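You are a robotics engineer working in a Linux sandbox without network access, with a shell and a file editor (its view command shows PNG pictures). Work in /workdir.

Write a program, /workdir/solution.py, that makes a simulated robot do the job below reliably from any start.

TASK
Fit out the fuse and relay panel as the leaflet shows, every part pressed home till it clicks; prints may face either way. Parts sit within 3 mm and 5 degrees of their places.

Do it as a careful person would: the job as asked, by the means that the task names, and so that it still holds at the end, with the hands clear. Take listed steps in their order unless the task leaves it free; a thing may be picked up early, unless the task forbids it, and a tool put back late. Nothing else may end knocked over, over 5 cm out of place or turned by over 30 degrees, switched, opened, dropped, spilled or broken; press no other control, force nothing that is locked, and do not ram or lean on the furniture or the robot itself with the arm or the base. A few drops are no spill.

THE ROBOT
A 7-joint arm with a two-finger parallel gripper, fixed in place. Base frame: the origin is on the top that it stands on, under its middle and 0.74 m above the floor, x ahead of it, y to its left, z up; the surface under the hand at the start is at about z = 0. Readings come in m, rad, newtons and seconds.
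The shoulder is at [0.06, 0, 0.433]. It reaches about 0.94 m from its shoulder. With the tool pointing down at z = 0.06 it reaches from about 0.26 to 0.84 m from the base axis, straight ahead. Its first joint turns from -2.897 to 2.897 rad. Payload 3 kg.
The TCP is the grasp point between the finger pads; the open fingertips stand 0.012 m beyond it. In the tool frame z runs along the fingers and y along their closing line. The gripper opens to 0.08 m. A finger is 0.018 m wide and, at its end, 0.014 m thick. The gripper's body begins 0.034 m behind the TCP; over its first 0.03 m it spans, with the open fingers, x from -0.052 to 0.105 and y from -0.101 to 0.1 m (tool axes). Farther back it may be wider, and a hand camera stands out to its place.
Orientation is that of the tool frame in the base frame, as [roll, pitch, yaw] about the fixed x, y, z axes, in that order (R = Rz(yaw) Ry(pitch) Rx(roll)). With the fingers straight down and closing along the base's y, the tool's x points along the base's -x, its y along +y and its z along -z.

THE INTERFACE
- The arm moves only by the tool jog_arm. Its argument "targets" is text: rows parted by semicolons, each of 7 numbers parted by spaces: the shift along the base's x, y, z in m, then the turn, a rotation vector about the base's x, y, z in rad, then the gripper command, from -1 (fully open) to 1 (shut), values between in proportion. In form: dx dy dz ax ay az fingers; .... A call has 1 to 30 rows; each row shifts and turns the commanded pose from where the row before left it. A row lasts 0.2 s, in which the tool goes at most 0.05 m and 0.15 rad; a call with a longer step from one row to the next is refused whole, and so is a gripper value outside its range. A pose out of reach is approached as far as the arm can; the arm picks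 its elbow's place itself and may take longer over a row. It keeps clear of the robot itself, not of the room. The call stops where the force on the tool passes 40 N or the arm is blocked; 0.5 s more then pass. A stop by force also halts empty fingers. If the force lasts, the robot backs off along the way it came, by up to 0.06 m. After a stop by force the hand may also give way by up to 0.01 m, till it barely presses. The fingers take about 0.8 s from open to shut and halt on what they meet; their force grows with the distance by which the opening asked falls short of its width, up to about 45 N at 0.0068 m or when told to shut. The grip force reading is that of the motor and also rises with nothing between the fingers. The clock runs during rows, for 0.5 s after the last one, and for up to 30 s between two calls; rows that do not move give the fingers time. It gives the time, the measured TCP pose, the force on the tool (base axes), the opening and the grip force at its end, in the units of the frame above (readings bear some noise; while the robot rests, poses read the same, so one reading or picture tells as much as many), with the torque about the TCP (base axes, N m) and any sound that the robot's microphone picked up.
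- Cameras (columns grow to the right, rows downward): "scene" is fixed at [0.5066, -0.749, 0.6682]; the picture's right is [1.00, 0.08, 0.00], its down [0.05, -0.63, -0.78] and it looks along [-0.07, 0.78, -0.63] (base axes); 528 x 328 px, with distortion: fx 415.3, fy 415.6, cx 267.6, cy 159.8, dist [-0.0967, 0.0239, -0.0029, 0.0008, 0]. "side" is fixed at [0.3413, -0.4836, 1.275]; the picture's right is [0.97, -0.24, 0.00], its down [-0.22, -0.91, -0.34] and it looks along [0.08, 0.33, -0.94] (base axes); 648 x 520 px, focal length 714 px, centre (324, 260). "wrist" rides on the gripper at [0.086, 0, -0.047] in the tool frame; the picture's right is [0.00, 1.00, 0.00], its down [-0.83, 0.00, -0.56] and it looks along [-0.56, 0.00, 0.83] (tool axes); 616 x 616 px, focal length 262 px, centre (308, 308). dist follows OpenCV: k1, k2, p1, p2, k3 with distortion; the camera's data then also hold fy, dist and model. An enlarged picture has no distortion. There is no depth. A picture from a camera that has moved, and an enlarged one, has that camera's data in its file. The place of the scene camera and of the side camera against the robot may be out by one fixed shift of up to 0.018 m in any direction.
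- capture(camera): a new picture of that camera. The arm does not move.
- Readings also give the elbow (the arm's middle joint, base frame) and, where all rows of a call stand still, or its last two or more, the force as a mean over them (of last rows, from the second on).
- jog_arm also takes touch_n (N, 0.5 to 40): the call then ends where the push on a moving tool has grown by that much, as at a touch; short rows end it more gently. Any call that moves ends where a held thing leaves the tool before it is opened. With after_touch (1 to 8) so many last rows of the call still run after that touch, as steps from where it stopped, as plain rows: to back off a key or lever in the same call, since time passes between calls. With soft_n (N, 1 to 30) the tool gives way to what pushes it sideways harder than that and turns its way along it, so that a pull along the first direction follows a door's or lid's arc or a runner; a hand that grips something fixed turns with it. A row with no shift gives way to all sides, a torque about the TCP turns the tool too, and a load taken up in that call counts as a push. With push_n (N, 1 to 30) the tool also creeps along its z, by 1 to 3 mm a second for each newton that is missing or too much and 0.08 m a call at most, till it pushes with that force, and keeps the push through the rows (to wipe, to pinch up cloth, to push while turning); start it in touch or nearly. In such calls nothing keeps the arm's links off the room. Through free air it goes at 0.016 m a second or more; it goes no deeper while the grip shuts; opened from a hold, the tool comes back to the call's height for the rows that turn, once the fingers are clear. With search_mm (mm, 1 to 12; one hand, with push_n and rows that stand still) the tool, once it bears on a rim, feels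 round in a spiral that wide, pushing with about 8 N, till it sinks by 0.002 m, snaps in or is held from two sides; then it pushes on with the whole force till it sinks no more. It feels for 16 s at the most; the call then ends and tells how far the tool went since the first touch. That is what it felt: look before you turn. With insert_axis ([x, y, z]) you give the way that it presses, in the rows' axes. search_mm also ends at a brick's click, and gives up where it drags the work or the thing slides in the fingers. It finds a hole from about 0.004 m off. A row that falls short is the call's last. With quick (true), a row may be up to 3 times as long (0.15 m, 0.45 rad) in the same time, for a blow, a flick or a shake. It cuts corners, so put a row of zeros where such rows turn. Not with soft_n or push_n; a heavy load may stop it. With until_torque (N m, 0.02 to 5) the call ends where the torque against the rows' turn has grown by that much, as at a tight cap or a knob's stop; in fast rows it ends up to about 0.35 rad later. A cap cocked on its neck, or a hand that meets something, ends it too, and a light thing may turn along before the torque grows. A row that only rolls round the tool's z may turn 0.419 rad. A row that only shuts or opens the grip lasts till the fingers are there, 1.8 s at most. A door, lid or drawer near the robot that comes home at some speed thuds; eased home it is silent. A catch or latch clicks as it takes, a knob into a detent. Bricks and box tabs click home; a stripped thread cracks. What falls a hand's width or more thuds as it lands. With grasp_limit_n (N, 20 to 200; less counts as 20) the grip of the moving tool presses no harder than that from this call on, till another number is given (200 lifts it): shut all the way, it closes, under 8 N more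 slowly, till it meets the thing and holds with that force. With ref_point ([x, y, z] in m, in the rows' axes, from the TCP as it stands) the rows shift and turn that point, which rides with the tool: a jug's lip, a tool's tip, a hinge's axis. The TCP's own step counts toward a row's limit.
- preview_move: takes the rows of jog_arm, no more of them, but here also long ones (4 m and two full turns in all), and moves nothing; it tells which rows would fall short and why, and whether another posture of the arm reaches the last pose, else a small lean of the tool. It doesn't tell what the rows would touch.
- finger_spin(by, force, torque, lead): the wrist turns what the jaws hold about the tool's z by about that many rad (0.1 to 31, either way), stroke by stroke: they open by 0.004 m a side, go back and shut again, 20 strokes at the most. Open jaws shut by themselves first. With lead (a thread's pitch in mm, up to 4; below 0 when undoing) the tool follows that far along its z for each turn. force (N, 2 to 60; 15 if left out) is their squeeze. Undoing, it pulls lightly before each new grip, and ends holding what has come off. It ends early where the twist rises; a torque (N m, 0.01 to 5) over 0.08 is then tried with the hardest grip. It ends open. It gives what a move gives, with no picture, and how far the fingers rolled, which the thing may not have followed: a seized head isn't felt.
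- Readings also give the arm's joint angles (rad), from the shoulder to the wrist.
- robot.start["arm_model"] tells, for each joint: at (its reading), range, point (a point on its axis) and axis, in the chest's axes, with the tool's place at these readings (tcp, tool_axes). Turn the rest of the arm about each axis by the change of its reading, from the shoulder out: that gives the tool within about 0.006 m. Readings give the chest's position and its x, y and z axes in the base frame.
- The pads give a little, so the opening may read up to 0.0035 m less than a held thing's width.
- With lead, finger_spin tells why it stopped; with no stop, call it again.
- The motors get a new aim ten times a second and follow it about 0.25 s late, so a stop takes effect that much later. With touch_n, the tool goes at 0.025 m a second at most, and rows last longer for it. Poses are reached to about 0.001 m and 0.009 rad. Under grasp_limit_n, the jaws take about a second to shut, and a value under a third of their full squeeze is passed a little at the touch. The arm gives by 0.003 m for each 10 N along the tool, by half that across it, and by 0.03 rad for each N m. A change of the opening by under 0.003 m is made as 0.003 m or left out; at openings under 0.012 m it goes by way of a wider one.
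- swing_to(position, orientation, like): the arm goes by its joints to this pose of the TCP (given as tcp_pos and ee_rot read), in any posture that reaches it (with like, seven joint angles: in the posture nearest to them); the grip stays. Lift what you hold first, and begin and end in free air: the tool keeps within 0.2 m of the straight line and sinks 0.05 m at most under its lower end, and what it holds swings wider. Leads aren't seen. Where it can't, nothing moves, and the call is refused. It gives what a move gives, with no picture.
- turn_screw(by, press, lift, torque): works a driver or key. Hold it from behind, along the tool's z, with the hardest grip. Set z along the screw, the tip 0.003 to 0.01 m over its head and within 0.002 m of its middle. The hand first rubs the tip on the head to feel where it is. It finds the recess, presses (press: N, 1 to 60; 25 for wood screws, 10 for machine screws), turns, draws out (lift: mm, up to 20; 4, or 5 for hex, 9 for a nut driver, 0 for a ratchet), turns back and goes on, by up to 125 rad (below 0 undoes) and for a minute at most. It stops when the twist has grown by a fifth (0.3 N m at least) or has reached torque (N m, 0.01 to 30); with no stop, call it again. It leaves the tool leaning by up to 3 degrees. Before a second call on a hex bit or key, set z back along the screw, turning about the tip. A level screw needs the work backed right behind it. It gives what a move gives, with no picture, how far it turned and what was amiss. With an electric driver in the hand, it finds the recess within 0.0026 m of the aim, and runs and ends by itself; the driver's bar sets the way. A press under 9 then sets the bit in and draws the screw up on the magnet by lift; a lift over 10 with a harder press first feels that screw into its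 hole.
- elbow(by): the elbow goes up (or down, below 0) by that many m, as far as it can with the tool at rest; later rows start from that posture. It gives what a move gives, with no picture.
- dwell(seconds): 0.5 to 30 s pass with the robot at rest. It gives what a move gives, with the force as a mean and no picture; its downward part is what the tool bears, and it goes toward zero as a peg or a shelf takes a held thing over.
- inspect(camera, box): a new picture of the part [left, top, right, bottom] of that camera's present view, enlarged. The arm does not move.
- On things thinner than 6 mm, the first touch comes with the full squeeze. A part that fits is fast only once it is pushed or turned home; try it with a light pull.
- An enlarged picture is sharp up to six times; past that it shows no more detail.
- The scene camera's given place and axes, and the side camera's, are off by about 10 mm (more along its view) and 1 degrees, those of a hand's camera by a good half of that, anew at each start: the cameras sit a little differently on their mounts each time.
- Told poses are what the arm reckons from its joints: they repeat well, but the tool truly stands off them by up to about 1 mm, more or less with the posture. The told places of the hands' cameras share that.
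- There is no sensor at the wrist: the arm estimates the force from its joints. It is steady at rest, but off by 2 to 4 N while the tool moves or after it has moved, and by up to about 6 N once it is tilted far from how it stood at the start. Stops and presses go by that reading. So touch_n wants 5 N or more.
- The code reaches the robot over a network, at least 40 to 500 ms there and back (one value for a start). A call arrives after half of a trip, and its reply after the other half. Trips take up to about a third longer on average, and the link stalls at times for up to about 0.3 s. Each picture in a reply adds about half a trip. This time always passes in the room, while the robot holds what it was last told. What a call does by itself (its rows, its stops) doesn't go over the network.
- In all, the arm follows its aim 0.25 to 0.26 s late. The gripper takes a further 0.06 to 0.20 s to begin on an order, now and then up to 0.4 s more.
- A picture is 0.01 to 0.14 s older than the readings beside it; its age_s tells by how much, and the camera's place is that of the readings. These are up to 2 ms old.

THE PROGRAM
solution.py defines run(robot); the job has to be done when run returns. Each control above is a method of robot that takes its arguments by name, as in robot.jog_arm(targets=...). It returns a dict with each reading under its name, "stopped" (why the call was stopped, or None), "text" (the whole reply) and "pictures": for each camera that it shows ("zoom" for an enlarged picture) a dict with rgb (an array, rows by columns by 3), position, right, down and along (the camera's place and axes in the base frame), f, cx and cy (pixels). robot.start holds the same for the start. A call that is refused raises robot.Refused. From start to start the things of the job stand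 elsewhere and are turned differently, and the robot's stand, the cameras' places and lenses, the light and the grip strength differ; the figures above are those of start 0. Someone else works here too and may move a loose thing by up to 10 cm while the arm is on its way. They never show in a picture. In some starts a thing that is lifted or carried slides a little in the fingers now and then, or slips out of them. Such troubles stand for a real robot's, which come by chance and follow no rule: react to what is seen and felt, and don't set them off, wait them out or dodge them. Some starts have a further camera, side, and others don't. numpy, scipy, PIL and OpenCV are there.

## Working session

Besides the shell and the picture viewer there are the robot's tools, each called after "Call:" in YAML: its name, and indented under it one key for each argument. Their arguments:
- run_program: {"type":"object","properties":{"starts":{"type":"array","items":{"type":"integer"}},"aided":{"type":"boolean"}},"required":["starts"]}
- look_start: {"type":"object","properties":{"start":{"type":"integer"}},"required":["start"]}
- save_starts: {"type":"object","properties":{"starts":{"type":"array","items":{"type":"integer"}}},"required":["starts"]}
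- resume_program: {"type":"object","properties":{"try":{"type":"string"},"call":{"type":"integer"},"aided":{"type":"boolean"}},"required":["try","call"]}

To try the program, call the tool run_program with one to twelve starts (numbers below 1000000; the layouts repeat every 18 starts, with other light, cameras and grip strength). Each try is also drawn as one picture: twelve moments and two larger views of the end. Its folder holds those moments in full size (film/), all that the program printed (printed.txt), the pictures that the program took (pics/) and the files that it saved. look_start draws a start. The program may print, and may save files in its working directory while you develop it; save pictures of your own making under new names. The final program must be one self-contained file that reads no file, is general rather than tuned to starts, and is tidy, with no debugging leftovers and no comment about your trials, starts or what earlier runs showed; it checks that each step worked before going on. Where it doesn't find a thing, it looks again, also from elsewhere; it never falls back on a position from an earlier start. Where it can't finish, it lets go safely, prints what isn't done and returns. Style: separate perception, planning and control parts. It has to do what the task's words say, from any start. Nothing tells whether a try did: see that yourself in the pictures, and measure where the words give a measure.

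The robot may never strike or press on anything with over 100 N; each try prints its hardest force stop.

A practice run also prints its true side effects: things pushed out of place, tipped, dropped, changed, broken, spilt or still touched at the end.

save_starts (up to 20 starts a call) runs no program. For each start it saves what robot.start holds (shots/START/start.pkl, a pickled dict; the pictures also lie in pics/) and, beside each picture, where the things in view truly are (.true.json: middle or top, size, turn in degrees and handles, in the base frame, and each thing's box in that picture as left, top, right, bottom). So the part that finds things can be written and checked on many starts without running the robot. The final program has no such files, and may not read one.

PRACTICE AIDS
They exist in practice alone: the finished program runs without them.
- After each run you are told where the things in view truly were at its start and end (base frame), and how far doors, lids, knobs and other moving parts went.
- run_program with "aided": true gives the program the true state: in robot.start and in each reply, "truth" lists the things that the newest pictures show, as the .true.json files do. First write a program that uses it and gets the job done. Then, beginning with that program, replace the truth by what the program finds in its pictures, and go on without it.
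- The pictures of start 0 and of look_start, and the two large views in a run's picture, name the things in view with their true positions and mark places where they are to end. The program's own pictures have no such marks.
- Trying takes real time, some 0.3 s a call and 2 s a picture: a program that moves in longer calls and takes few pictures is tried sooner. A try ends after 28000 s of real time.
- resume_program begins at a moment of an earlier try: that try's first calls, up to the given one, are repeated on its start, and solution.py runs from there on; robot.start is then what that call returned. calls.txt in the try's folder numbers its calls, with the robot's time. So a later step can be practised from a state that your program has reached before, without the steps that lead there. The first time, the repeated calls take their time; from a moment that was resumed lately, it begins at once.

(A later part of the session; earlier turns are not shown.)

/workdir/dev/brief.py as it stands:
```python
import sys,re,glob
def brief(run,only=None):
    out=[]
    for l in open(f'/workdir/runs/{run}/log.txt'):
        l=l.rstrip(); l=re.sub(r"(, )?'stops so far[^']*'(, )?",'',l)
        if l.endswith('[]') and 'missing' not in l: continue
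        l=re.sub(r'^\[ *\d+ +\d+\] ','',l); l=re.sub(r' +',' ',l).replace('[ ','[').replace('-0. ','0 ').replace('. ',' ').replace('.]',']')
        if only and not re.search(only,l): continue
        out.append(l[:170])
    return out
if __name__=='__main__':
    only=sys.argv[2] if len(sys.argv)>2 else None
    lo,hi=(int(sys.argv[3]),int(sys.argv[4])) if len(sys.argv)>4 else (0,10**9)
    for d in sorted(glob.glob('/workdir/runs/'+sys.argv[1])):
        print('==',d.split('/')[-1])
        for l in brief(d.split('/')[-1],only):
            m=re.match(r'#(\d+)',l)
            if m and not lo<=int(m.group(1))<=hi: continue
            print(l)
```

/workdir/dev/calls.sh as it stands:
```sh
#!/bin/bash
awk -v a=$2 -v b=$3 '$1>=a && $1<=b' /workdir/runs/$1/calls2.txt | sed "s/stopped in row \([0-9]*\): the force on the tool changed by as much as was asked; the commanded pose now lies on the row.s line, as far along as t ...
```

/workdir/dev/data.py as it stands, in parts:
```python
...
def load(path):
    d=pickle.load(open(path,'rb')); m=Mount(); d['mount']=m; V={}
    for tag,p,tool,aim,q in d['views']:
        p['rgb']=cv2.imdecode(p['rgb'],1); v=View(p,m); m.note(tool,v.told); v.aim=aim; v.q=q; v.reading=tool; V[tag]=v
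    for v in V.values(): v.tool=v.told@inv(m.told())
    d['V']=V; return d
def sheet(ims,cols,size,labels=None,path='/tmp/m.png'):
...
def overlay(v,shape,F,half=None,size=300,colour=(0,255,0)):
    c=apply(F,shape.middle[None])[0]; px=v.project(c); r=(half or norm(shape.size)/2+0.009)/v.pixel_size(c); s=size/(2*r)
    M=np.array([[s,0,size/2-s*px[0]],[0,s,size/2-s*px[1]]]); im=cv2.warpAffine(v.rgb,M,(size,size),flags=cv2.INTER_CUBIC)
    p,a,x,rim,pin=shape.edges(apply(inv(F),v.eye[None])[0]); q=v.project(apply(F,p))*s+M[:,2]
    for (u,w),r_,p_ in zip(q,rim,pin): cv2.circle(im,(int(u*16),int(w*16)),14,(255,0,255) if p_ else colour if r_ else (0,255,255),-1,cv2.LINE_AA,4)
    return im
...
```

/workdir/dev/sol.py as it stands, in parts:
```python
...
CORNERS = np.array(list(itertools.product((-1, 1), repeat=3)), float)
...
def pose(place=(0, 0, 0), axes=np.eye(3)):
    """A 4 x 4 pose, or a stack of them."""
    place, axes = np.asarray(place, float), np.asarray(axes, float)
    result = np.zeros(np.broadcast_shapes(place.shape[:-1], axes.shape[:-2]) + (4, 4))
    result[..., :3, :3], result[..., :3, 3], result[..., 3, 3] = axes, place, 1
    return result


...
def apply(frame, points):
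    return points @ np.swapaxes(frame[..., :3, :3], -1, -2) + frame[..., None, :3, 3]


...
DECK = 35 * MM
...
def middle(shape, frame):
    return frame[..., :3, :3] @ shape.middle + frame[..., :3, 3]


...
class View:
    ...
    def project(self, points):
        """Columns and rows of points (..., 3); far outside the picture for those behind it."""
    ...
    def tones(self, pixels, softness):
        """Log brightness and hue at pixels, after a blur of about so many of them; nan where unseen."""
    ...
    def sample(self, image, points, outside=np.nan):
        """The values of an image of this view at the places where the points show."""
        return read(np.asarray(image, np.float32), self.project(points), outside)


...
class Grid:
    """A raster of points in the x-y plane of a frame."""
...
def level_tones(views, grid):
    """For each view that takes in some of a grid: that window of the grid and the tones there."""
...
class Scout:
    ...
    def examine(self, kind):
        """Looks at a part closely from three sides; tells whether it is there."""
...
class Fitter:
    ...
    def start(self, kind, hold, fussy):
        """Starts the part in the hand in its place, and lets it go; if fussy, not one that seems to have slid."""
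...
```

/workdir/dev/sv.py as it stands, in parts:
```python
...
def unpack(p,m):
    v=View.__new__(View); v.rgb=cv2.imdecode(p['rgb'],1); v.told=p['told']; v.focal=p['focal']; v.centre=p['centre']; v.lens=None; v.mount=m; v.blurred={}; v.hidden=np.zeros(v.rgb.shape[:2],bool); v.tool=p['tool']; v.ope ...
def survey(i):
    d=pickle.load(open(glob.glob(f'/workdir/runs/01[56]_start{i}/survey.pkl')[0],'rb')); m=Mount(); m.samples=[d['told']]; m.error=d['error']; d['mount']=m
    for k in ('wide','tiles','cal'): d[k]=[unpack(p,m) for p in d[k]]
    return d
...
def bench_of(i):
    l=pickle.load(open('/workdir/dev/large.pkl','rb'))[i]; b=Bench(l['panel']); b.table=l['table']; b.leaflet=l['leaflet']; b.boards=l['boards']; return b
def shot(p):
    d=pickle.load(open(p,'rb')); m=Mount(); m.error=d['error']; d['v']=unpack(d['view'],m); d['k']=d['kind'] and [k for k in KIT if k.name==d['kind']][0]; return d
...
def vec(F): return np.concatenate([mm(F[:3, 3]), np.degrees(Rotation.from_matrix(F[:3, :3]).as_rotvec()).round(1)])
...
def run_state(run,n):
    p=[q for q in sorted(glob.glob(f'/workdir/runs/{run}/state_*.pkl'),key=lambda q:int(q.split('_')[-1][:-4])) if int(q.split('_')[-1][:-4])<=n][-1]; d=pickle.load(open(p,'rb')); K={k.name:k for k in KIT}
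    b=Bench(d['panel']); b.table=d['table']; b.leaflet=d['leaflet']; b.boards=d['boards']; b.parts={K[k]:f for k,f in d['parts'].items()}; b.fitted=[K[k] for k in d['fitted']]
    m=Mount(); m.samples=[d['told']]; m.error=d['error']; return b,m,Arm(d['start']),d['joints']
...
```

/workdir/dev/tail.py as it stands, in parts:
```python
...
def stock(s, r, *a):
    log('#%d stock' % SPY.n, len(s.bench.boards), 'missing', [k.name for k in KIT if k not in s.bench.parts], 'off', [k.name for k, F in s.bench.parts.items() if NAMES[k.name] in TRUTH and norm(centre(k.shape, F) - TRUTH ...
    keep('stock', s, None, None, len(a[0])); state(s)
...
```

```bash
cd /workdir/dev; ls ../runs/026_start3 | grep -v '^s[th]'; ls ../runs/026_start3 | grep -E 'stock|_7[0-9][0-9]'; bash calls.sh 026_start3 703 724; cat data.py
```

```text
calls.txt
calls2.txt
film
film.png
log.txt
pics
printed.txt
solution.py
shot_061_stock.pkl
shot_703_examine.pkl
shot_723_examine.pkl
shot_761_stock.pkl
shot_769_examine.pkl
shot_785_examine.pkl
shot_798_examine.pkl
shot_856_stock.pkl
state_703.pkl
state_761.pkl
state_769.pkl
state_785.pkl
state_798.pkl
704 1335.7 {'0 0 0 0 0 0 0.175000 x1', 'grasp_limit_n': 200} [0.5966, 0.2026, 0.1499] [3.135, -0.352, -1.562] F [-0.2, -1.1, -0.6] w 0.0325 0.1 []
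705 1337.7 swing_to {} [0.5697, 0.1956, 0.1252] [2.854, -0.145, -2.676] F [-1.9, 0.3, -0.6] w 0.0325 0.1 []
706 1339.7 swing_to {} [0.5831, 0.1738, 0.125] [2.635, -0.49, 2.494] F [-1.7, 0.1, -1.6] w 0.0325 0.1 []
707 1341.7 swing_to {} [0.5986, 0.1171, 0.1251] [3.141, -0.908, 1.026] F [-1.4, 0.7, -1.2] w 0.0325 0.1 []
708 1343.7 {'0 0 -0.010833 0 0 0 0.175000 x6'} [0.599, 0.1176, 0.0604] [3.141, -0.908, 1.028] F [-0.8, 0.6, -0.2] w 0.0325 0.1 []
710 1348.3 {'-0.000038 -0.000027 -0.004444 0 0 0.000880 0.175000 x18', 'touch_n': 6} [0.5984, 0.1178, 0.015] [3.142, -0.906, 1.037] F [-1.5, -1.4, 0.3] w 0.0325 0.1 ["STOP 17"]
711 1349.6 {'0 0 0 0 0 0 1.000000 x1', 'grasp_limit_n': 200} [0.5985, 0.1178, 0.015] [3.142, -0.906, 1.037] F [-1.0, -1.2, -1.3] w 0.0255 36.9 []
712 1351.8 {'0 0 0.005000 0 0 0 1.000000 x7'} [0.5979, 0.1174, 0.1251] [-3.14, -0.904, 1.033] F [-1.0, 0.9, -0.7] w 0.0 28.6 ['stopped in row 7: the held thing left the tool; the commanded pose is now the measured one']
713 1353.6 {'0 0 0.003750 0 0 0 1.000000 x5'} [0.5985, 0.1173, 0.1247] [-3.141, -0.906, 1.035] F [-0.9, -0.6, -1.1] w 0.0 28.4 []
714 1354.6 {'0 0 0 0 0 0 1.000000 x1'} [0.5983, 0.1174, 0.1254] [-3.141, -0.906, 1.035] F [-0.9, -0.9, -1.3] w 0.0 28.9 []
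715 1356.5 swing_to {} [0.6278, 0.085, 0.1344] [-2.775, -0.789, 0.894] F [-1.5, 1.3, -2.4] w 0.0 29.0 []
716 1358.4 swing_to {} [0.6179, 0.0127, 0.1289] [-2.606, -0.324, 0.862] F [-2.5, -0.9, -0.8] w 0.0 29.0 []
718 1360.8 swing_to {} [0.6204, 0.0322, 0.1361] [-3.068, -0.503, 1.656] F [-0.9, -2.0, -0.5] w 0.0 29.1 []
719 1362.8 swing_to {} [0.619, 0.0529, 0.1483] [2.836, -0.288, 2.442] F [-0.5, -0.1, -2.7] w 0.0 29.1 []
720 1364.7 swing_to {} [0.6145, 0.0721, 0.1641] [2.794, 0.099, 3.114] F [-0.2, -1.2, -0.7] w 0.0 28.9 []
722 1367.4 swing_to {} [0.6353, 0.1942, 0.1502] [-3.126, -0.351, -2.091] F [1.5, 0.6, -0.7] w 0.0 28.2 []
724 1370.3 {'0 0 0 0 0 0 -1.000000 x1', 'grasp_limit_n': 200} [0.6352, 0.1944, 0.1501] [-3.126, -0.349, -2.093] F [1.9, 0.9, -0.5] w 0.0795 0.1 []
import sys; sys.path.insert(0,'/workdir/dev')
from sol import *
import pickle,glob,time,os
np.set_printoptions(suppress=True,linewidth=200,precision=3)
def load(path):
    d=pickle.load(open(path,'rb')); m=Mount(); d['mount']=m; V={}
    for tag,p,tool,aim,q in d['views']:
        p['rgb']=cv2.imdecode(p['rgb'],1); v=View(p,m); m.note(tool,v.told); v.aim=aim; v.q=q; v.reading=tool; V[tag]=v
    for v in V.values(): v.tool=v.told@inv(m.told())
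    d['V']=V; return d
def sheet(ims,cols,size,labels=None,path='/tmp/m.png'):
    out=[]
    for k,im in enumerate(ims):
        im=np.clip(np.nan_to_num(im),0,255).astype(np.uint8)
        if im.ndim==2: im=np.dstack([im]*3)
        s=size/im.shape[1]; im=cv2.resize(im,None,fx=s,fy=s,interpolation=cv2.INTER_AREA if s<1 else cv2.INTER_CUBIC)
        if labels: cv2.putText(im,str(labels[k]),(2,12),0,0.45,(255,0,0),1)
        out.append(im)
    H=max(i.shape[0] for i in out); W=max(i.shape[1] for i in out); rows=(len(out)+cols-1)//cols
    S=np.zeros((rows*H,cols*W,3),np.uint8)
    for k,im in enumerate(out): S[k//cols*H:k//cols*H+im.shape[0],k%cols*W:k%cols*W+im.shape[1]]=im
    cv2.imwrite(path,S[...,::-1])
def path_of(i): return sorted(glob.glob(f'/workdir/runs/01[234]_start{i}/data.pkl'))[-1]
def truth_of(i,d):
    th={t['name']:t for t in d['start']['truth']}
    for n,t in d['truth'].items(): th.setdefault(n,t)
    return th
def get(i):
    d=load(path_of(i)); P,E=pickle.load(open('/workdir/dev/cal.pkl','rb'))[i]; d['mount'].error=E; d['panel']=P; d['th']=truth_of(i,d); return d
TRUE=['twenty amp fuse','ten amp fuse','five amp fuse','fifteen amp fuse','seven and a half amp fuse','thirty amp fuse','fuse cover','starter relay','lamp relay','flasher unit','ignition unit','diode block','test port bung']
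def table_of(d):
    g=Grid(d['panel'],0.35,0.15,0.004); V=d['V']
    return np.nanmedian(np.concatenate([V[k].sample(V[k].tone(),g.points).reshape(-1,3) for k in V if k.startswith('mid')]),0)[1:]
def overlay(v,shape,F,half=None,size=300,colour=(0,255,0)):
    c=apply(F,shape.middle[None])[0]; px=v.project(c); r=(half or norm(shape.size)/2+0.009)/v.pixel_size(c); s=size/(2*r)
    M=np.array([[s,0,size/2-s*px[0]],[0,s,size/2-s*px[1]]]); im=cv2.warpAffine(v.rgb,M,(size,size),flags=cv2.INTER_CUBIC)
    p,a,x,rim,pin=shape.edges(apply(inv(F),v.eye[None])[0]); q=v.project(apply(F,p))*s+M[:,2]
    for (u,w),r_,p_ in zip(q,rim,pin): cv2.circle(im,(int(u*16),int(w*16)),14,(255,0,255) if p_ else colour if r_ else (0,255,255),-1,cv2.LINE_AA,4)
    return im
def centre_of(shape,F):
    c=shape.solid.corners().reshape(-1,3); return apply(F,((c.min(0)+c.max(0))/2)[None])[0]
```

```bash
cd /workdir/dev; cat > t_look.py <<'E'
from sv import *
run,n=sys.argv[1],sys.argv[2]
d=shot(glob.glob(f'/workdir/runs/{run}/shot_{n}_*.pkl')[0]); m=d['v'].mount
vs=[unpack(p,m) for p in d['views']]
print(d['truth'])
if d['tag']=='stock': sheet([v.rgb for v in vs],6,250,labels=list(range(len(vs))))
else:
    F=d['F'][1] if isinstance(d['F'],tuple) else d['F']
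    sheet([v.rgb for v in vs]+[overlay(v,d['k'].shape,F,size=400) for v in vs],len(vs),400)
b,_,_,_=run_state(run,int(n)); print(vec(b.panel))
E
python3 t_look.py 026_start3 761
```

```text
None
[450.6 280.8  -0.2   0.    0.   -0.1]
```

View /tmp/m.png

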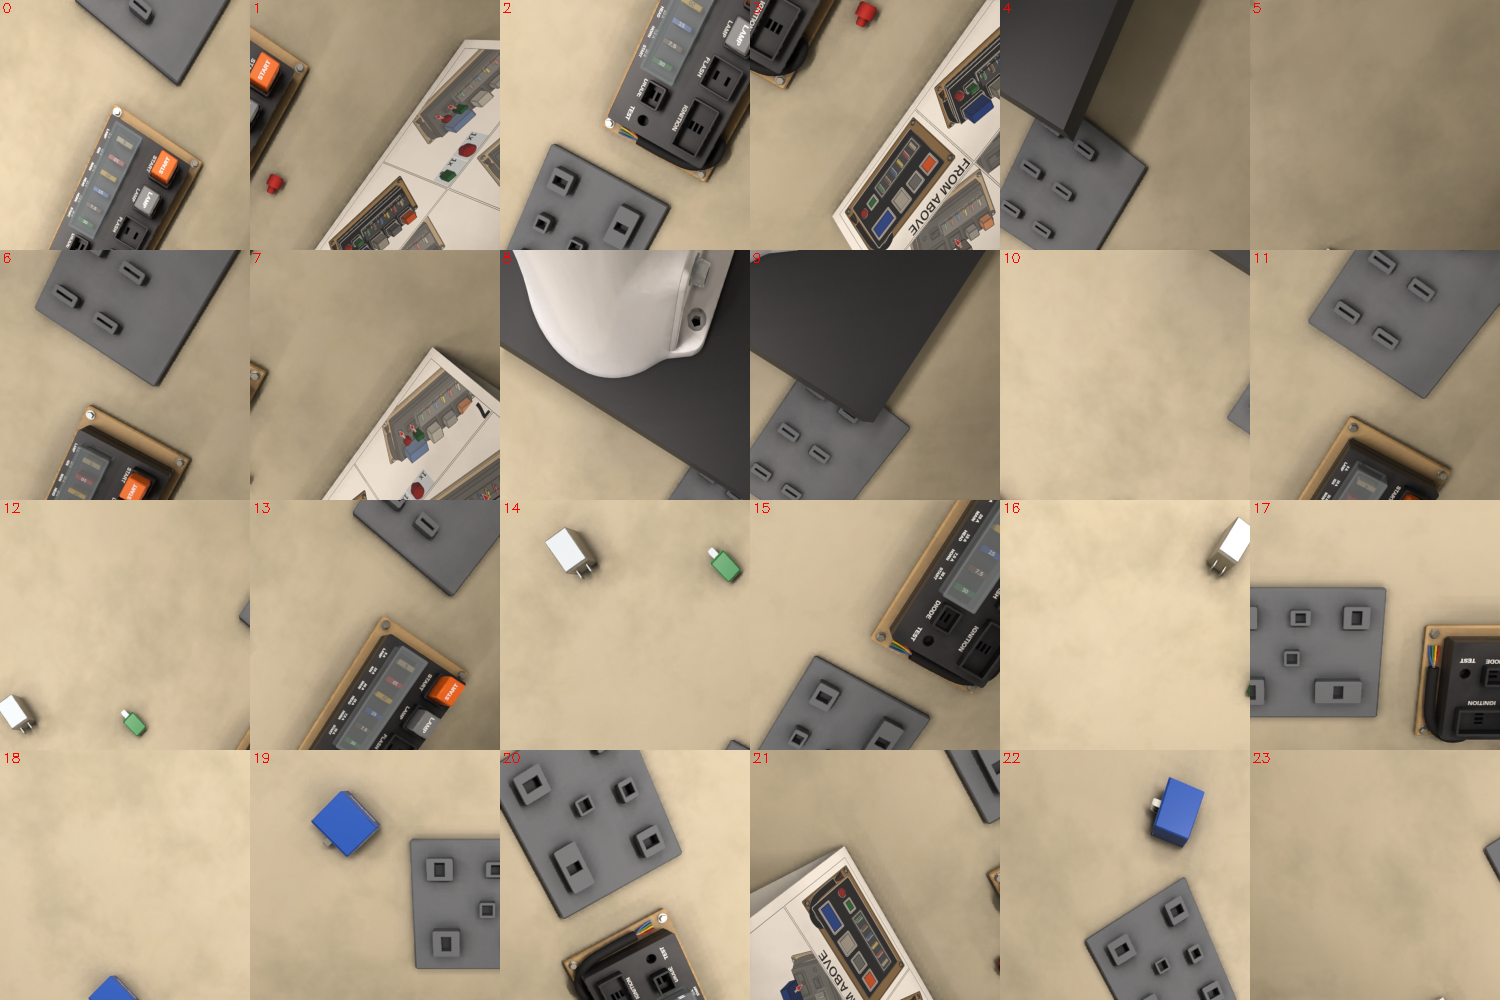

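```bash
cd /workdir/dev; for a in "1 165 168" "1 202 206" "1 223 226" "1 72 77" "1 665 668" "6 665 668" "7 585 588" "4 349 352"; do set -- $a; echo "-- $a"; bash calls.sh 026_start$1 $2 $3 260; done; cat ../runs/026_start1/printed.txt; python3 - <<'E'
import sys; sys.path.insert(0,'/workdir/dev')
from sv import *
for i in range(18): print(i, vec(bench_of(i).panel)[[0,1,5]], vec(inv(bench_of(i).panel))[:2])
E
```

```text
-- 1 165 168
165 243.1 {'0 0 -0.010833 0 0 0 0.347500 x6'} [0.1657, 0.4296, 0.0608] [-3.141, -0.77, 0.524] F [-0.5, 0.3, 2.6] w 0.026 0.0 []
167 247.1 {'0.000014 -0.000073 -0.004444 0 0 0.000070 0.347500 x18', 'touch_n': 6} [0.1666, 0.4291, 0.0149] [-3.141, -0.768, 0.521] F [0.3, -0.2, 0.2] w 0.026 0.0 ['FORCE 17']
168 248.1 {'0 0 0 0 0 0 1.000000 x1', 'grasp_limit_n': 200} [0.1666, 0.4291, 0.0148] [-3.141, -0.768, 0.521] F [0.3, -0.1, 0.6] w 0.0182 34.7 []
-- 1 202 206
203 319.3 {'-0.000027 -0.000013 -0.004444 0 0 0.000267 0.347500 x18', 'touch_n': 6} [0.0851, 0.3349, 0.0204] [-3.142, 0.002, -1.007] F [0.1, -0.5, 1.6] w 0.026 0.3 ["STOP 18"]
204 320.1 {'0 0 0 0 0 0 1.000000 x1', 'grasp_limit_n': 200} [0.0851, 0.3351, 0.0216] [3.138, 0.0, -1.007] F [0.8, 1.2, 4.6] w 0.0182 34.6 [, 'FORCE 1']
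205 322.1 {'0 0 0.005000 0 0 0 1.000000 x7'} [0.0846, 0.3349, 0.1295] [-3.136, 0.003, -1.007] F [-1.0, 0.2, 0.0] w 0.0182 35.3 []
206 323.7 swing_to {} [0.3138, 0.3061, 0.1178] [3.112, -0.029, -1.409] F [-0.2, 0.0, 0.0] w 0.0182 34.7 []
-- 1 223 226
223 349.1 {'0 0 -0.010833 0 0 0 0.347500 x6'} [0.5016, 0.1268, 0.0605] [3.133, -0.909, 1.337] F [-0.4, -1.5, 0.5] w 0.026 0.0 []
225 353.1 {'-0.000010 -0.000019 -0.004444 0 0 -0.000216 0.347500 x18', 'touch_n': 6} [0.5021, 0.1268, 0.015] [3.134, -0.908, 1.337] F [2.6, -2.5, -1.7] w 0.026 0.0 ['FORCE 17']
226 354.1 {'0 0 0 0 0 0 1.000000 x1', 'grasp_limit_n': 200} [0.5021, 0.1269, 0.015] [3.134, -0.908, 1.337] F [2.6, -2.5, -1.6] w 0.0182 35.0 []
-- 1 72 77
72 93.9 {'0 0 -0.010833 0 0 0 1.000000 x6'} [0.1286, 0.2917, 0.0721] [3.138, -0.473, -1.046] F [0.9, 1.0, 0.4] w 0.0 26.9 []
74 97.6 {'-0.000036 0.000013 -0.004556 0 0 0 1.000000 x16', 'touch_n': 6} [0.1285, 0.2914, 0.0275] [3.138, -0.473, -1.046] F [0.3, 0.2, 2.3] w 0.0 27.5 ["STOP 15"]
75 98.9 {'0 0 -0.002500 0 0 0 1.000000 x3'} [0.1286, 0.2931, 0.0276] [3.135, -0.477, -1.042] F [-3.3, 2.4, 2.0] w 0.0 0.1 ['FORCE 3']
76 100.9 {'0 0 0.005000 0 0 0 1.000000 x7'} [0.1286, 0.2928, 0.1374] [3.135, -0.475, -1.042] F [-0.7, 0.9, 0.0] w 0.0 0.2 []
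77 102.5 swing_to {} [0.1469, 0.2973, 0.1426] [2.857, -0.281, -1.267] F [-2.5, 0.1, 0.7] w 0.0 0.1 []
-- 1 665 668
666 1087.4 swing_to {} [0.658, 0.3108, 0.1598] [-3.129, 0.169, -1.225] F [-0.4, -1.2, 1.7] w 0.0241 0.0 []
667 1089.2 swing_to {} [0.6563, 0.3132, 0.1598] [3.128, 0.17, -1.932] F [-0.3, -0.2, -0.2] w 0.0241 0.0 []
668 1090.9 swing_to {} [0.6533, 0.3163, 0.1622] [3.052, 0.202, -2.642] F [1.0, -0.2, -1.0] w 0.0241 0.3 []
-- 6 665 668
665 1135.2 {'0 0 -0.012500 0 0 0 1.000000 x6'} [0.5487, -0.3034, 0.0508] [-3.14, -0.258, 3.086] F [-0.5, -1.5, -2.6] w 0.0455 38.7 []
666 1138.5 {'0 0 -0.004429 0 0 0 1.000000 x13', 'touch_n': 6} [0.5486, -0.303, 0.0141] [-3.14, -0.26, 3.086] F [-2.3, -1.6, 1.7] w 0.0455 39.0 []
667 1139.4 {'0 0 0 0 0 0 -0.325000 x1', 'grasp_limit_n': 200} [0.5488, -0.3031, 0.014] [-3.14, -0.26, 3.086] F [-0.8, -2.7, -1.5] w 0.0526 0.1 [, 'FORCE 1']
668 1141.4 {'0 0 0.005000 0 0 0 -0.325000 x7'} [0.5481, -0.3028, 0.1252] [-3.14, -0.26, 3.086] F [-0.4, -1.9, -2.9] w 0.0526 0.1 []
-- 7 585 588
585 956.8 {'0 0 -0.016300 0 0 0 1.000000 x5'} [0.5065, 0.358, 0.1114] [3.14, 0.0, 0.0] F [2.1, 1.2, 0.5] w 0.0 27.3 []
586 961.4 {'0 0 -0.004375 0 0 0 1.000000 x20', 'touch_n': 36} [0.5069, 0.358, 0.0817] [3.14, 0.002, 0.002] F [-1.2, -3.1, 16.2] w 0.0 26.1 []
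587 962.4 {'0 0 0 0 0 0 1.000000 x3', 'touch_n': 36} [0.5066, 0.3577, 0.0811] [3.14, 0.0, 0.0] F [2.2, 0.8, -0.3] w 0.0004 0.0 ['heard: snap', 'FORCE 3']
588 964.2 {'0 0 0 0 0 0 1.000000 x6', 'touch_n': 36} [0.5067, 0.358, 0.0808] [-3.142, 0.0, 0.002] F [-2.3, -3.0, 11.7] w 0.0 0.0 []
-- 4 349 352
349 657.0 swing_to {} [0.4997, 0.1708, 0.1238] [3.142, -0.004, -0.648] F [-0.1, -0.9, 0.4] w 0.0182 37.8 []
350 658.8 {'0 0 -0.015000 0 0 0 1.000000 x5'} [0.5, 0.171, 0.0486] [3.142, -0.004, -0.65] F [-0.2, 0.2, 0.9] w 0.0182 37.9 []
351 662.2 {'0 0 -0.004429 0 0 0 1.000000 x13', 'touch_n': 6} [0.5, 0.171, 0.0123] [3.142, -0.004, -0.65] F [1.5, 1.1, 0.2] w 0.0182 37.5 ['FORCE 13']
352 663.5 {'0 0 0 0 0 0 0.347500 x1', 'grasp_limit_n': 200} [0.4999, 0.171, 0.0123] [3.142, -0.004, -0.65] F [1.6, 1.2, 0.0] w 0.0261 0.1 []
Every part is pressed home.
0 [516.5 -49.  -45. ] [-399.7 -330.7]
1 [400.3 329.5   0. ] [-400.6 -329.1]
2 [ 552.1  156.1 -134.7] [ 499.5 -282.4]
3 [450.8 280.7  -0.2] [-449.8 -282.3]
4 [ 550.3  -29.4 -179.9] [550.2 -30.5]
5 [449.9 278.8   0. ] [-450.  -278.6]
6 [516.3 -48.5 -44.9] [-399.7 -330.4]
7 [500.1 330.    0. ] [-500.1 -329.9]
8 [ 280.2 -400.1  -90.1] [-399.6 -280.9]
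9 [ 517.5 -119.9  -44.9] [-451.3 -280.3]
10 [549.3 329.1   0. ] [-549.4 -329. ]
11 [500.4 280.4   0.1] [-501.1 -279.1]
12 [ 330.6 -400.3  -89.9] [-401.1 -329.6]
13 [400.  330.8   0.1] [-400.7 -329.9]
14 [ 279.  -400.2  -90. ] [-400.2 -279.1]
15 [ 480.3  296.4 -135.2] [ 549.5 -128.5]
16 [500.8 179.1  -0.3] [-500.  -181.5]
17 [349.6 279.1   0.2] [-350.4 -278.1]
```

View /workdir/start0/pics/000_scene.png

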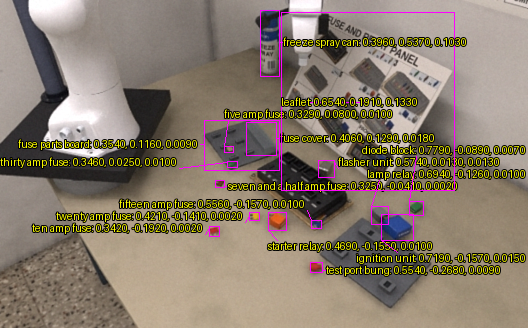

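```bash
cd /workdir/dev; cat > t_ortho.py <<'E'
from sv import *
ims=[];L=[]
for i in (0,1,2,4,8,15):
    b=bench_of(i); d=survey(i)
    st=pickle.load(open(f'/workdir/shots/{i}/start.pkl','rb')) if os.path.exists(f'/workdir/shots/{i}/start.pkl') else None
    g=Grid(b.panel,0.9,0.8,0.004)
    acc=np.zeros(g.points.shape[:2]+(3,)); n=np.zeros(g.points.shape[:2]+(1,))
    vs=d['wide']
    for v in vs:
        im=v.sample(v.rgb,g.points); ok=np.isfinite(im[...,:1]); acc+=np.nan_to_num(im); n+=ok
    im=(acc/np.maximum(n,1))[::-1].astype(np.uint8).copy()
    h,w=im.shape[:2]
    cv2.rectangle(im,(int(w/2-0.45/0.004),int(h/2-0.32/0.004)),(int(w/2+0.45/0.004),int(h/2+0.32/0.004)),(255,0,0),1)
    ims.append(im);L.append(i)
sheet(ims,3,450,L)
E
OMP_NUM_THREADS=1 python3 t_ortho.py
```

```text
(no output)
```

View /tmp/m.png

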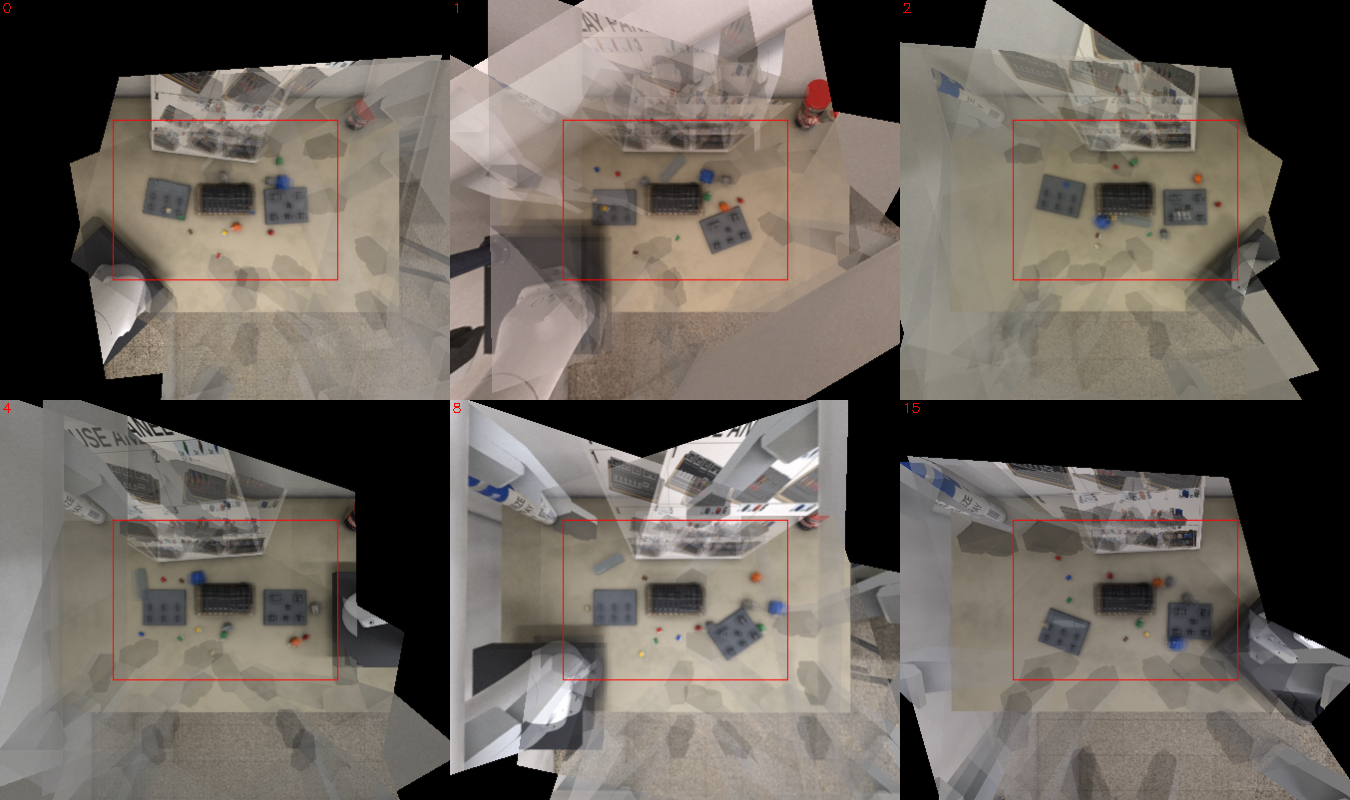

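```bash
cd /workdir/dev; python3 brief.py '026_start6' '.' 415 650 | cut -c1-140; python3 brief.py '026_start3' '.' 115 380 | cut -c1-140
```

```text
== 026_start6
#416 DONE 30 A fuse
#416 press 0.5 F17c
#423 examine fuse cover True 0.15 [7 81.8 14.3] [0.02 0.16 0.99] err [0.9 0.5 -0.7] tilt 9/10
#423 slide fuse cover lean 0 [-120 120 0]
#426 sight 0.12 [-0.2 0.9 0 ] 0.0
#430 slid to [7 73.3 14.3]
#438 examine fuse cover True 0.18 [7.6 87.3 10 ] [0 0 1] err [0.2 1.1 -0.1] tilt 0/0
#438 slide fuse cover lean 0 [-200 190 0]
#441 sight 0.12 [-0.2 -0.3 0 ] -0.0
#453 slid to [-268.2 80.7 10 ]
#463 examine fuse cover True 0.16 [-256.1 83.8 10 ] [0 0 1] err [0 0.7 -0.1] tilt 0/0
#463 take fuse cover FIT cost 0.8 lean 0->0 closing [0 -1 -0] [0 0 21]
#468 sight 0.16 [0.1 -0.2 0 ] 0.1
#469 down 0.0 [-0.1 -0.1 -0.7 -0.1 -0.1 0.2]
#471 jog_arm ['heard: thud', 'stopped in row 7: the held thing left the tool; the commanded pose is now the measured one']
#472 take TROUBLE the fuse cover slipped
#483 examine fuse cover True 0.16 [-258.9 86.2 10 ] [0 0 1] err [-0.2 0.3 -0.1] tilt 0/0
#483 take fuse cover FIT cost 1.2 lean 15->15 closing [0 1 0] [0 0 18.4]
#488 sight 0.18 [-1.5 1.8 0 ] 0.1
#489 down 0.0 [-0.1 0.1 -0.7 -0.3 0 -0.1]
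#491 took 32.3 of 33.0
#494 panel [-0.3 -0.2 0 0 0 0 ]
#496 held False [-1.9 0.1 0.7] [-0.1 -0.3 -0.2] err [1.2 -0.4 -0.9] tilt 0/0
#497 enter [1.4 -0.2 -1 ] F8
#504 DONE fuse cover
#504 press -0.3 F18c
#516 examine starter relay True 0.51 [365.5 -49.2 10 ] [0 1 -0] err [0.5 1.3 -0.1] tilt 90/90
#516 take starter relay FIT cost 0.9 lean 44->46 closing [1 0 -0] [0 5.7 21 ]
#522 sight 0.74 [-0.4 0.1 0 ] 0.0
#523 down 0.4 [-0.8 0.9 0.8 -0.1 -0.1 0 ]
#525 took 23.3 of 24.0
#531 panel [0 0 0 0 0 0]
#533 held False [0 -0.4 0.9] [3.7 -0.2 0 ] err [-0.4 0.4 -0.4] tilt 0/0
#535 jog_arm ['the tool went since the first touch: [-0.0007, 0.0, -0.0039]', 'stopped in row 1: it sank and bears again, or is held from tw
#536 enter ![-0.7 -0.1 2.8] F0 S[-1.1 0.3 -0.9] F0 [-1.2 0.3 -1 ] F10
#545 DONE starter relay
#545 press -1.0 F15c
#553 examine lamp relay True 0.33 [139.2 -56.3 12.1] [-0.07 0.99 0.12] err [1.6 1.7 -1.5] tilt 83/79
#553 take lamp relay move cost 1.2 lean 4->7 closing [1 0 0] [0 13.3 16.6]
#557 sight 0.37 [1.1 -1 0 ] -2.0
#558 down 0.0 [0.1 -0.1 -0.6 -0.1 0.1 0.2]
#560 took 23.5 of 24.0
#566 set down [100 -120 10]
#574 examine lamp relay True 0.34 [101.2 -117.4 10 ] [0 1 0] err [0.3 1 -0.1] tilt 90/90
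#574 take lamp relay FIT cost 3.8 lean 44->46 closing [1 0 -0] [0 5.7 38.5]
#579 sight 0.45 [0.1 0.2 0 ] -0.0
#580 down 0.3 [-1 0.6 0.6 0.3 0 -0.1]
#582 took 22.9 of 24.0
#587 panel [0.6 -0.8 -0.2 0 0 0 ]
#589 held False [0 -1.5 0.1] [11 0.2 0 ] err [-0.7 0.8 -0.8] tilt 0/1
#590 enter [-1.4 -0.1 -1 ] F9
#598 DONE lamp relay
#598 press -0.9 F14c
#605 examine flasher unit True 0.23 [170.5 -123.7 13 ] [-1 0 -0] err [1.3 1.2 -0.1] tilt 90/90
#605 take flasher unit FIT cost 0.7 lean 52->38 closing [0 1 -0] [-2.3 0 21.5]
#610 sight 0.25 [-0.7 0.5 0 ] -0.2
#611 down 0.1 [-1.2 0.1 0.4 0.2 0.2 -0.1]
#613 jog_arm ['stopped in row 7: the held thing left the tool; the commanded pose is now the measured one']
#614 take TROUBLE the flasher unit slipped
#622 examine flasher unit True 0.22 [165.9 -117.4 13 ] [-1 0 -0] err [0.8 1.7 -0.1] tilt 90/90
#622 take flasher unit FIT cost 1.5 lean 47->43 closing [0 1 0] [-2.6 0 21.5]
#627 sight 0.25 [-0.3 -0.2 0 ] -0.6
#628 down 0.3 [-0.9 0.6 0.8 0 -0.1 -0.2]
#630 took 25.5 of 26.0
#635 panel [0 0 0 0 0 0]
#637 held False [-0.7 0.1 0.6] [0.1 0.4 0 ] err [0.1 1 -0.9] tilt 0/0
#639 jog_arm ['the tool went since the first touch: [-0.0007, -0.001, -0.004]', 'stopped in row 1: it sank and bears again, or is held from 
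#640 enter ![0 0.1 3.2] F-1 S[-0.3 1.5 -0.9] F1 [-0.3 1.4 -1 ] F10
#647 DONE flasher unit
#647 press -1.0 F14c
end 767 466652
== 026_start3
#122 examine 10 A fuse True 0.80 [-111.1 -44.2 10.3] [0 1 0.04] err [0.5 1.3 0 ] tilt 88/87
#122 slide 10 A fuse lean 15 [0 -10 0]
#125 sight 0.77 [0.2 -0.4 0 ] 0.0
#128 slid to [-111.1 -54.2 10.3]
#137 examine 10 A fuse True 0.69 [-120.6 -42.9 7.2] [0.27 0.92 -0.29] err [0.1 1.3 -0.1] tilt 107/106
#137 take 10 A fuse move cost 4.3 lean 10->23 closing [1 0 0] [0 12.4 9.1]
#143 sight 0.76 [-0.1 -0.4 0 ] -0.1
#144 reach_down TROUBLE the fingers met something beside the 10 A fuse
#155 examine 10 A fuse True 0.66 [-120.4 -43.1 7.2] [0.27 0.92 -0.3 ] err [0.3 1.1 0 ] tilt 107/106
#155 take 10 A fuse move cost 4.7 lean 10->24 closing [-1 0 -0] [0 13.4 7.4]
#160 sight 0.77 [-0.1 -0.3 0 ] -0.2
#161 down 0.0 [-0.4 -0.8 0.5 0 -0.1 -0.3]
#163 took 18.2 of 21.2
#169 set down [150 -200 2.3]
#176 examine 10 A fuse True 0.83 [152.7 -200.4 2.3] [0 1 0.04] err [1.1 1.4 0 ] tilt 88/87
#176 take 10 A fuse FIT cost 3.3 lean 44->44 closing [1 0 0] [0 13.1 13.1]
#182 sight 0.92 [-0.1 0 0 ] -0.0
#183 down 0.9 [-0.4 0.2 1.3 -0.1 0.1 -0.1]
#185 took 18.0 of 19.1
#189 panel [-0.1 0 0.1 0.1 0 0 ]
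#191 held True [-0.1 -0.1 -2.8] [-1.4 -0.1 0 ] err [-0.3 1.1 3.3] tilt 0/1
#192 start TROUBLE the 10 A fuse slid in the fingers
#200 set down
#208 examine 10 A fuse True 0.82 [155.8 -200.2 2.3] [0 1 0.04] err [1.3 1.6 0 ] tilt 88/87
#208 take 10 A fuse FIT cost 4.0 lean 52->36 closing [1 0 -0] [0 12.7 13 ]
#214 sight 0.93 [-0.1 0.2 0 ] -0.0
#215 down 0.9 [-0.8 0.1 0.8 0 0.2 0 ]
#217 took 18.2 of 19.1
#224 panel [-0.2 -0.2 -0.2 0.1 0 0 ]
#226 enter ![-0.5 0.4 0 ] F-5
#235 DONE 10 A fuse
#235 press 0.3 F21c
#242 examine 5 A fuse True 0.73 [-199.4 -27.5 10.3] [0 1 0.04] err [0.8 0.5 0 ] tilt 88/87
#242 take 5 A fuse move cost 1.7 lean 0->0 closing [1 0 0] [0 10.4 6.9]
#248 sight 0.67 [-0.6 0.1 0 ] -0.1
#249 down 0.7 [-0.5 -0.5 0.8 -0.1 0 -0.1]
#251 took 18.0 of 19.1
#252 REFUSED swing_to it found no way there; nothing moved
#254 REFUSED swing_to it found no way there; nothing moved
#256 REFUSED swing_to it found no way there; nothing moved
#257 jog_arm ['out of reach, approached as far as the arm can: row 11 (row 11: joint 5, 6 at its end (1 is at the shoulder); ']
#257 travel TROUBLE the arm did not get through
#264 set down
#273 examine 5 A fuse True 0.74 [-199.8 -25.8 10.3] [0 1 0.04] err [0.4 1.2 0 ] tilt 88/87
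#273 take 5 A fuse move cost 2.6 lean 15->15 closing [-1 0 -0] [0 12.3 7.9]
#277 sight 0.80 [0.1 -0.3 0 ] -0.1
#278 down 0.9 [-0.8 0.2 0.8 0.1 0 -0.4]
#280 took 18.0 of 19.1
#285 set down [150 -160 2.3]
#292 examine 5 A fuse True 0.59 [150.2 -159.2 2.3] [0 1 0.04] err [1.2 1.3 0 ] tilt 88/87
#292 take 5 A fuse FIT cost 2.9 lean 52->36 closing [1 0 -0] [0 12.8 10.5]
#299 sight 0.57 [0 0.5 0 ] -0.3
#300 down 1.0 [-1 -0.7 0.5 0.2 0 -0.2]
#302 took 18.0 of 19.1
#307 panel [-0.2 -0.1 -0.1 0 0 0 ]
#309 held False [-0.2 -1.1 1 ] [0.4 0.1 0 ] err [-0.2 1.2 -0.9] tilt 0/2
#310 enter [-0.3 0.3 0.4] F8
#320 press TROUBLE the 5 A fuse did not go home
#320 press -2.5 F9 -3.4 F8
#328 examine 5 A fuse True 0.74 [-66.3 -22.3 37.3] [0 1 0.04] err [0 1.6 -2 ] tilt 88/87
#328 take 5 A fuse move cost 2.6 lean 0->0 closing [1 0 0] [0 12.7 4.5]
#332 sight 0.51 [2.3 -0.5 0 ] -0.9
#333 down 0.0 [-0.2 -0.4 -0.5 0.1 0.1 0.1]
#335 took 18.0 of 19.1
#341 set down [50 -200 2.3]
#350 examine 5 A fuse True 0.51 [50.4 -197.3 2.3] [0 1 0.04] err [0.5 0.7 0 ] tilt 88/87
#350 take 5 A fuse FIT cost 2.9 lean 52->36 closing [1 0 -0] [0 12.8 10.5]
#355 sight 0.58 [-0.2 -0.2 0 ] 0.1
#356 down 1.0 [-0.9 0.9 0.7 -0.1 0.1 0.2]
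#358 took 18.0 of 19.1
#362 panel [-0.2 -0.1 -0.1 0.1 0 0 ]
#364 enter [-0.5 -0.2 0.8] F12
#373 DONE 5 A fuse
#373 press 0.6 F16c
#377 REFUSED swing_to it found no way there; nothing moved
end 1056 466584
```

```bash
cd /workdir/dev; cat > t_bright.py <<'E'
from sv import *
from collections import defaultdict
R=defaultdict(list)
for run in sorted(glob.glob('/workdir/runs/026_*')):
    st=shot(sorted(glob.glob(run+'/shot_*stock.pkl'))[0]); m=st['v'].mount; b,_,_,_=run_state(run.split('/')[-1],70)
    vs=[unpack(p,m) for p in st['views']]
    seen=[t.reshape(-1,3) for _,t in level_tones(vs,Grid(b.panel@pose(-Y*0.08),0.4,0.2,0.005))]
    light=np.nanmedian(np.concatenate(seen),0)[0]
    deck=np.concatenate([t.reshape(-1,3) for _,t in level_tones(vs,Grid(b.panel@pose(Z*DECK),0.085,0.045,0.003))])
    print(run[-7:],'table',light.round(2),'deck',(np.nanpercentile(deck[:,0],[25,50,75,90])-light).round(2))
    for p in sorted(glob.glob(run+'/shot_*examine.pkl')):
        d=shot(p); k=d['k']; F=d['F'][1]; vs=[unpack(q,d['v'].mount) for q in d['views']]
        pts=apply(F,k.shape.middle+CORNERS*k.shape.size*0.25)
        t=np.concatenate([v.tones(v.project(pts),2)[:,0] for v in vs])-light
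        good=d['truth'] is not None and norm(middle(k.shape,F)-d['truth']['centre'])<0.012
        R[k.name,good].append(np.nanmedian(t).round(2))
for k in sorted(R): print(k,np.sort(R[k]))
E
OMP_NUM_THREADS=1 python3 t_bright.py
```

```text
_start1 table 4.75 deck [-1.31 -1.05 -0.74 -0.52]
_start2 table 4.84 deck [-1.35 -1.13 -0.88 -0.65]
_start3 table 4.93 deck [-1.4  -1.13 -0.88 -0.62]
_start4 table 4.76 deck [-1.35 -1.09 -0.88 -0.61]
_start6 table 4.92 deck [-1.33 -1.08 -0.82 -0.55]
_start7 table 5.01 deck [-1.39 -1.12 -0.87 -0.59]
('10 A fuse', np.False_) [0.32]
('10 A fuse', np.True_) [-1.1  -0.95 -0.87 -0.86 -0.8  -0.73 -0.72 -0.71 -0.71 -0.62 -0.58 -0.55 -0.53 -0.5 ]
('15 A fuse', np.True_) [-0.76 -0.54 -0.52 -0.49 -0.45 -0.42 -0.42 -0.39 -0.39 -0.38]
('20 A fuse', np.True_) [-0.69 -0.63 -0.63 -0.62 -0.51 -0.51 -0.5  -0.47 -0.42 -0.41 -0.38 -0.38 -0.38 -0.29 -0.28 -0.26 -0.06]
('30 A fuse', np.True_) [-0.91 -0.83 -0.8  -0.68 -0.56 -0.55 -0.48 -0.47 -0.42 -0.42]
('5 A fuse', np.True_) [-0.15 -0.09 -0.09  0.1   0.17  0.18  0.19  0.19  0.19  0.2   0.23  0.26  0.26]
('7.5 A fuse', np.True_) [-0.84 -0.74 -0.72 -0.7  -0.68 -0.68 -0.67 -0.66 -0.63 -0.6  -0.6  -0.54]
('diode block', np.True_) [-0.69 -0.66 -0.62 -0.56 -0.53 -0.52 -0.43 -0.41 -0.39 -0.35]
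('flasher unit', np.False_) [-1.61 -1.57 -1.53 -1.5  -1.48 -1.31 -1.26 -1.26 -1.21 -0.15]
('flasher unit', np.True_) [-0.09 -0.07 -0.07 -0.02 -0.01  0.01  0.03  0.06  0.08  0.09  0.13  0.13  0.17]
('fuse cover', np.True_) [-0.31 -0.14 -0.14 -0.13 -0.12 -0.11 -0.04 -0.04 -0.03 -0.02  0.    0.02  0.03  0.14]
('ignition unit', np.True_) [-0.51 -0.49 -0.46 -0.46 -0.33 -0.31 -0.3  -0.28 -0.26 -0.26 -0.25]
('lamp relay', np.True_) [-0.46 -0.3  -0.16 -0.12 -0.03 -0.    0.02  0.06  0.07  0.09  0.09  0.1 ]
('starter relay', np.True_) [-0.8  -0.47 -0.35 -0.32 -0.29 -0.25 -0.23 -0.21 -0.2  -0.17 -0.12]
('test port bung', np.False_) [0.18]
('test port bung', np.True_) [-0.94 -0.75 -0.73 -0.69 -0.69 -0.64 -0.63 -0.63 -0.58 -0.55 -0.49 -0.42]
```

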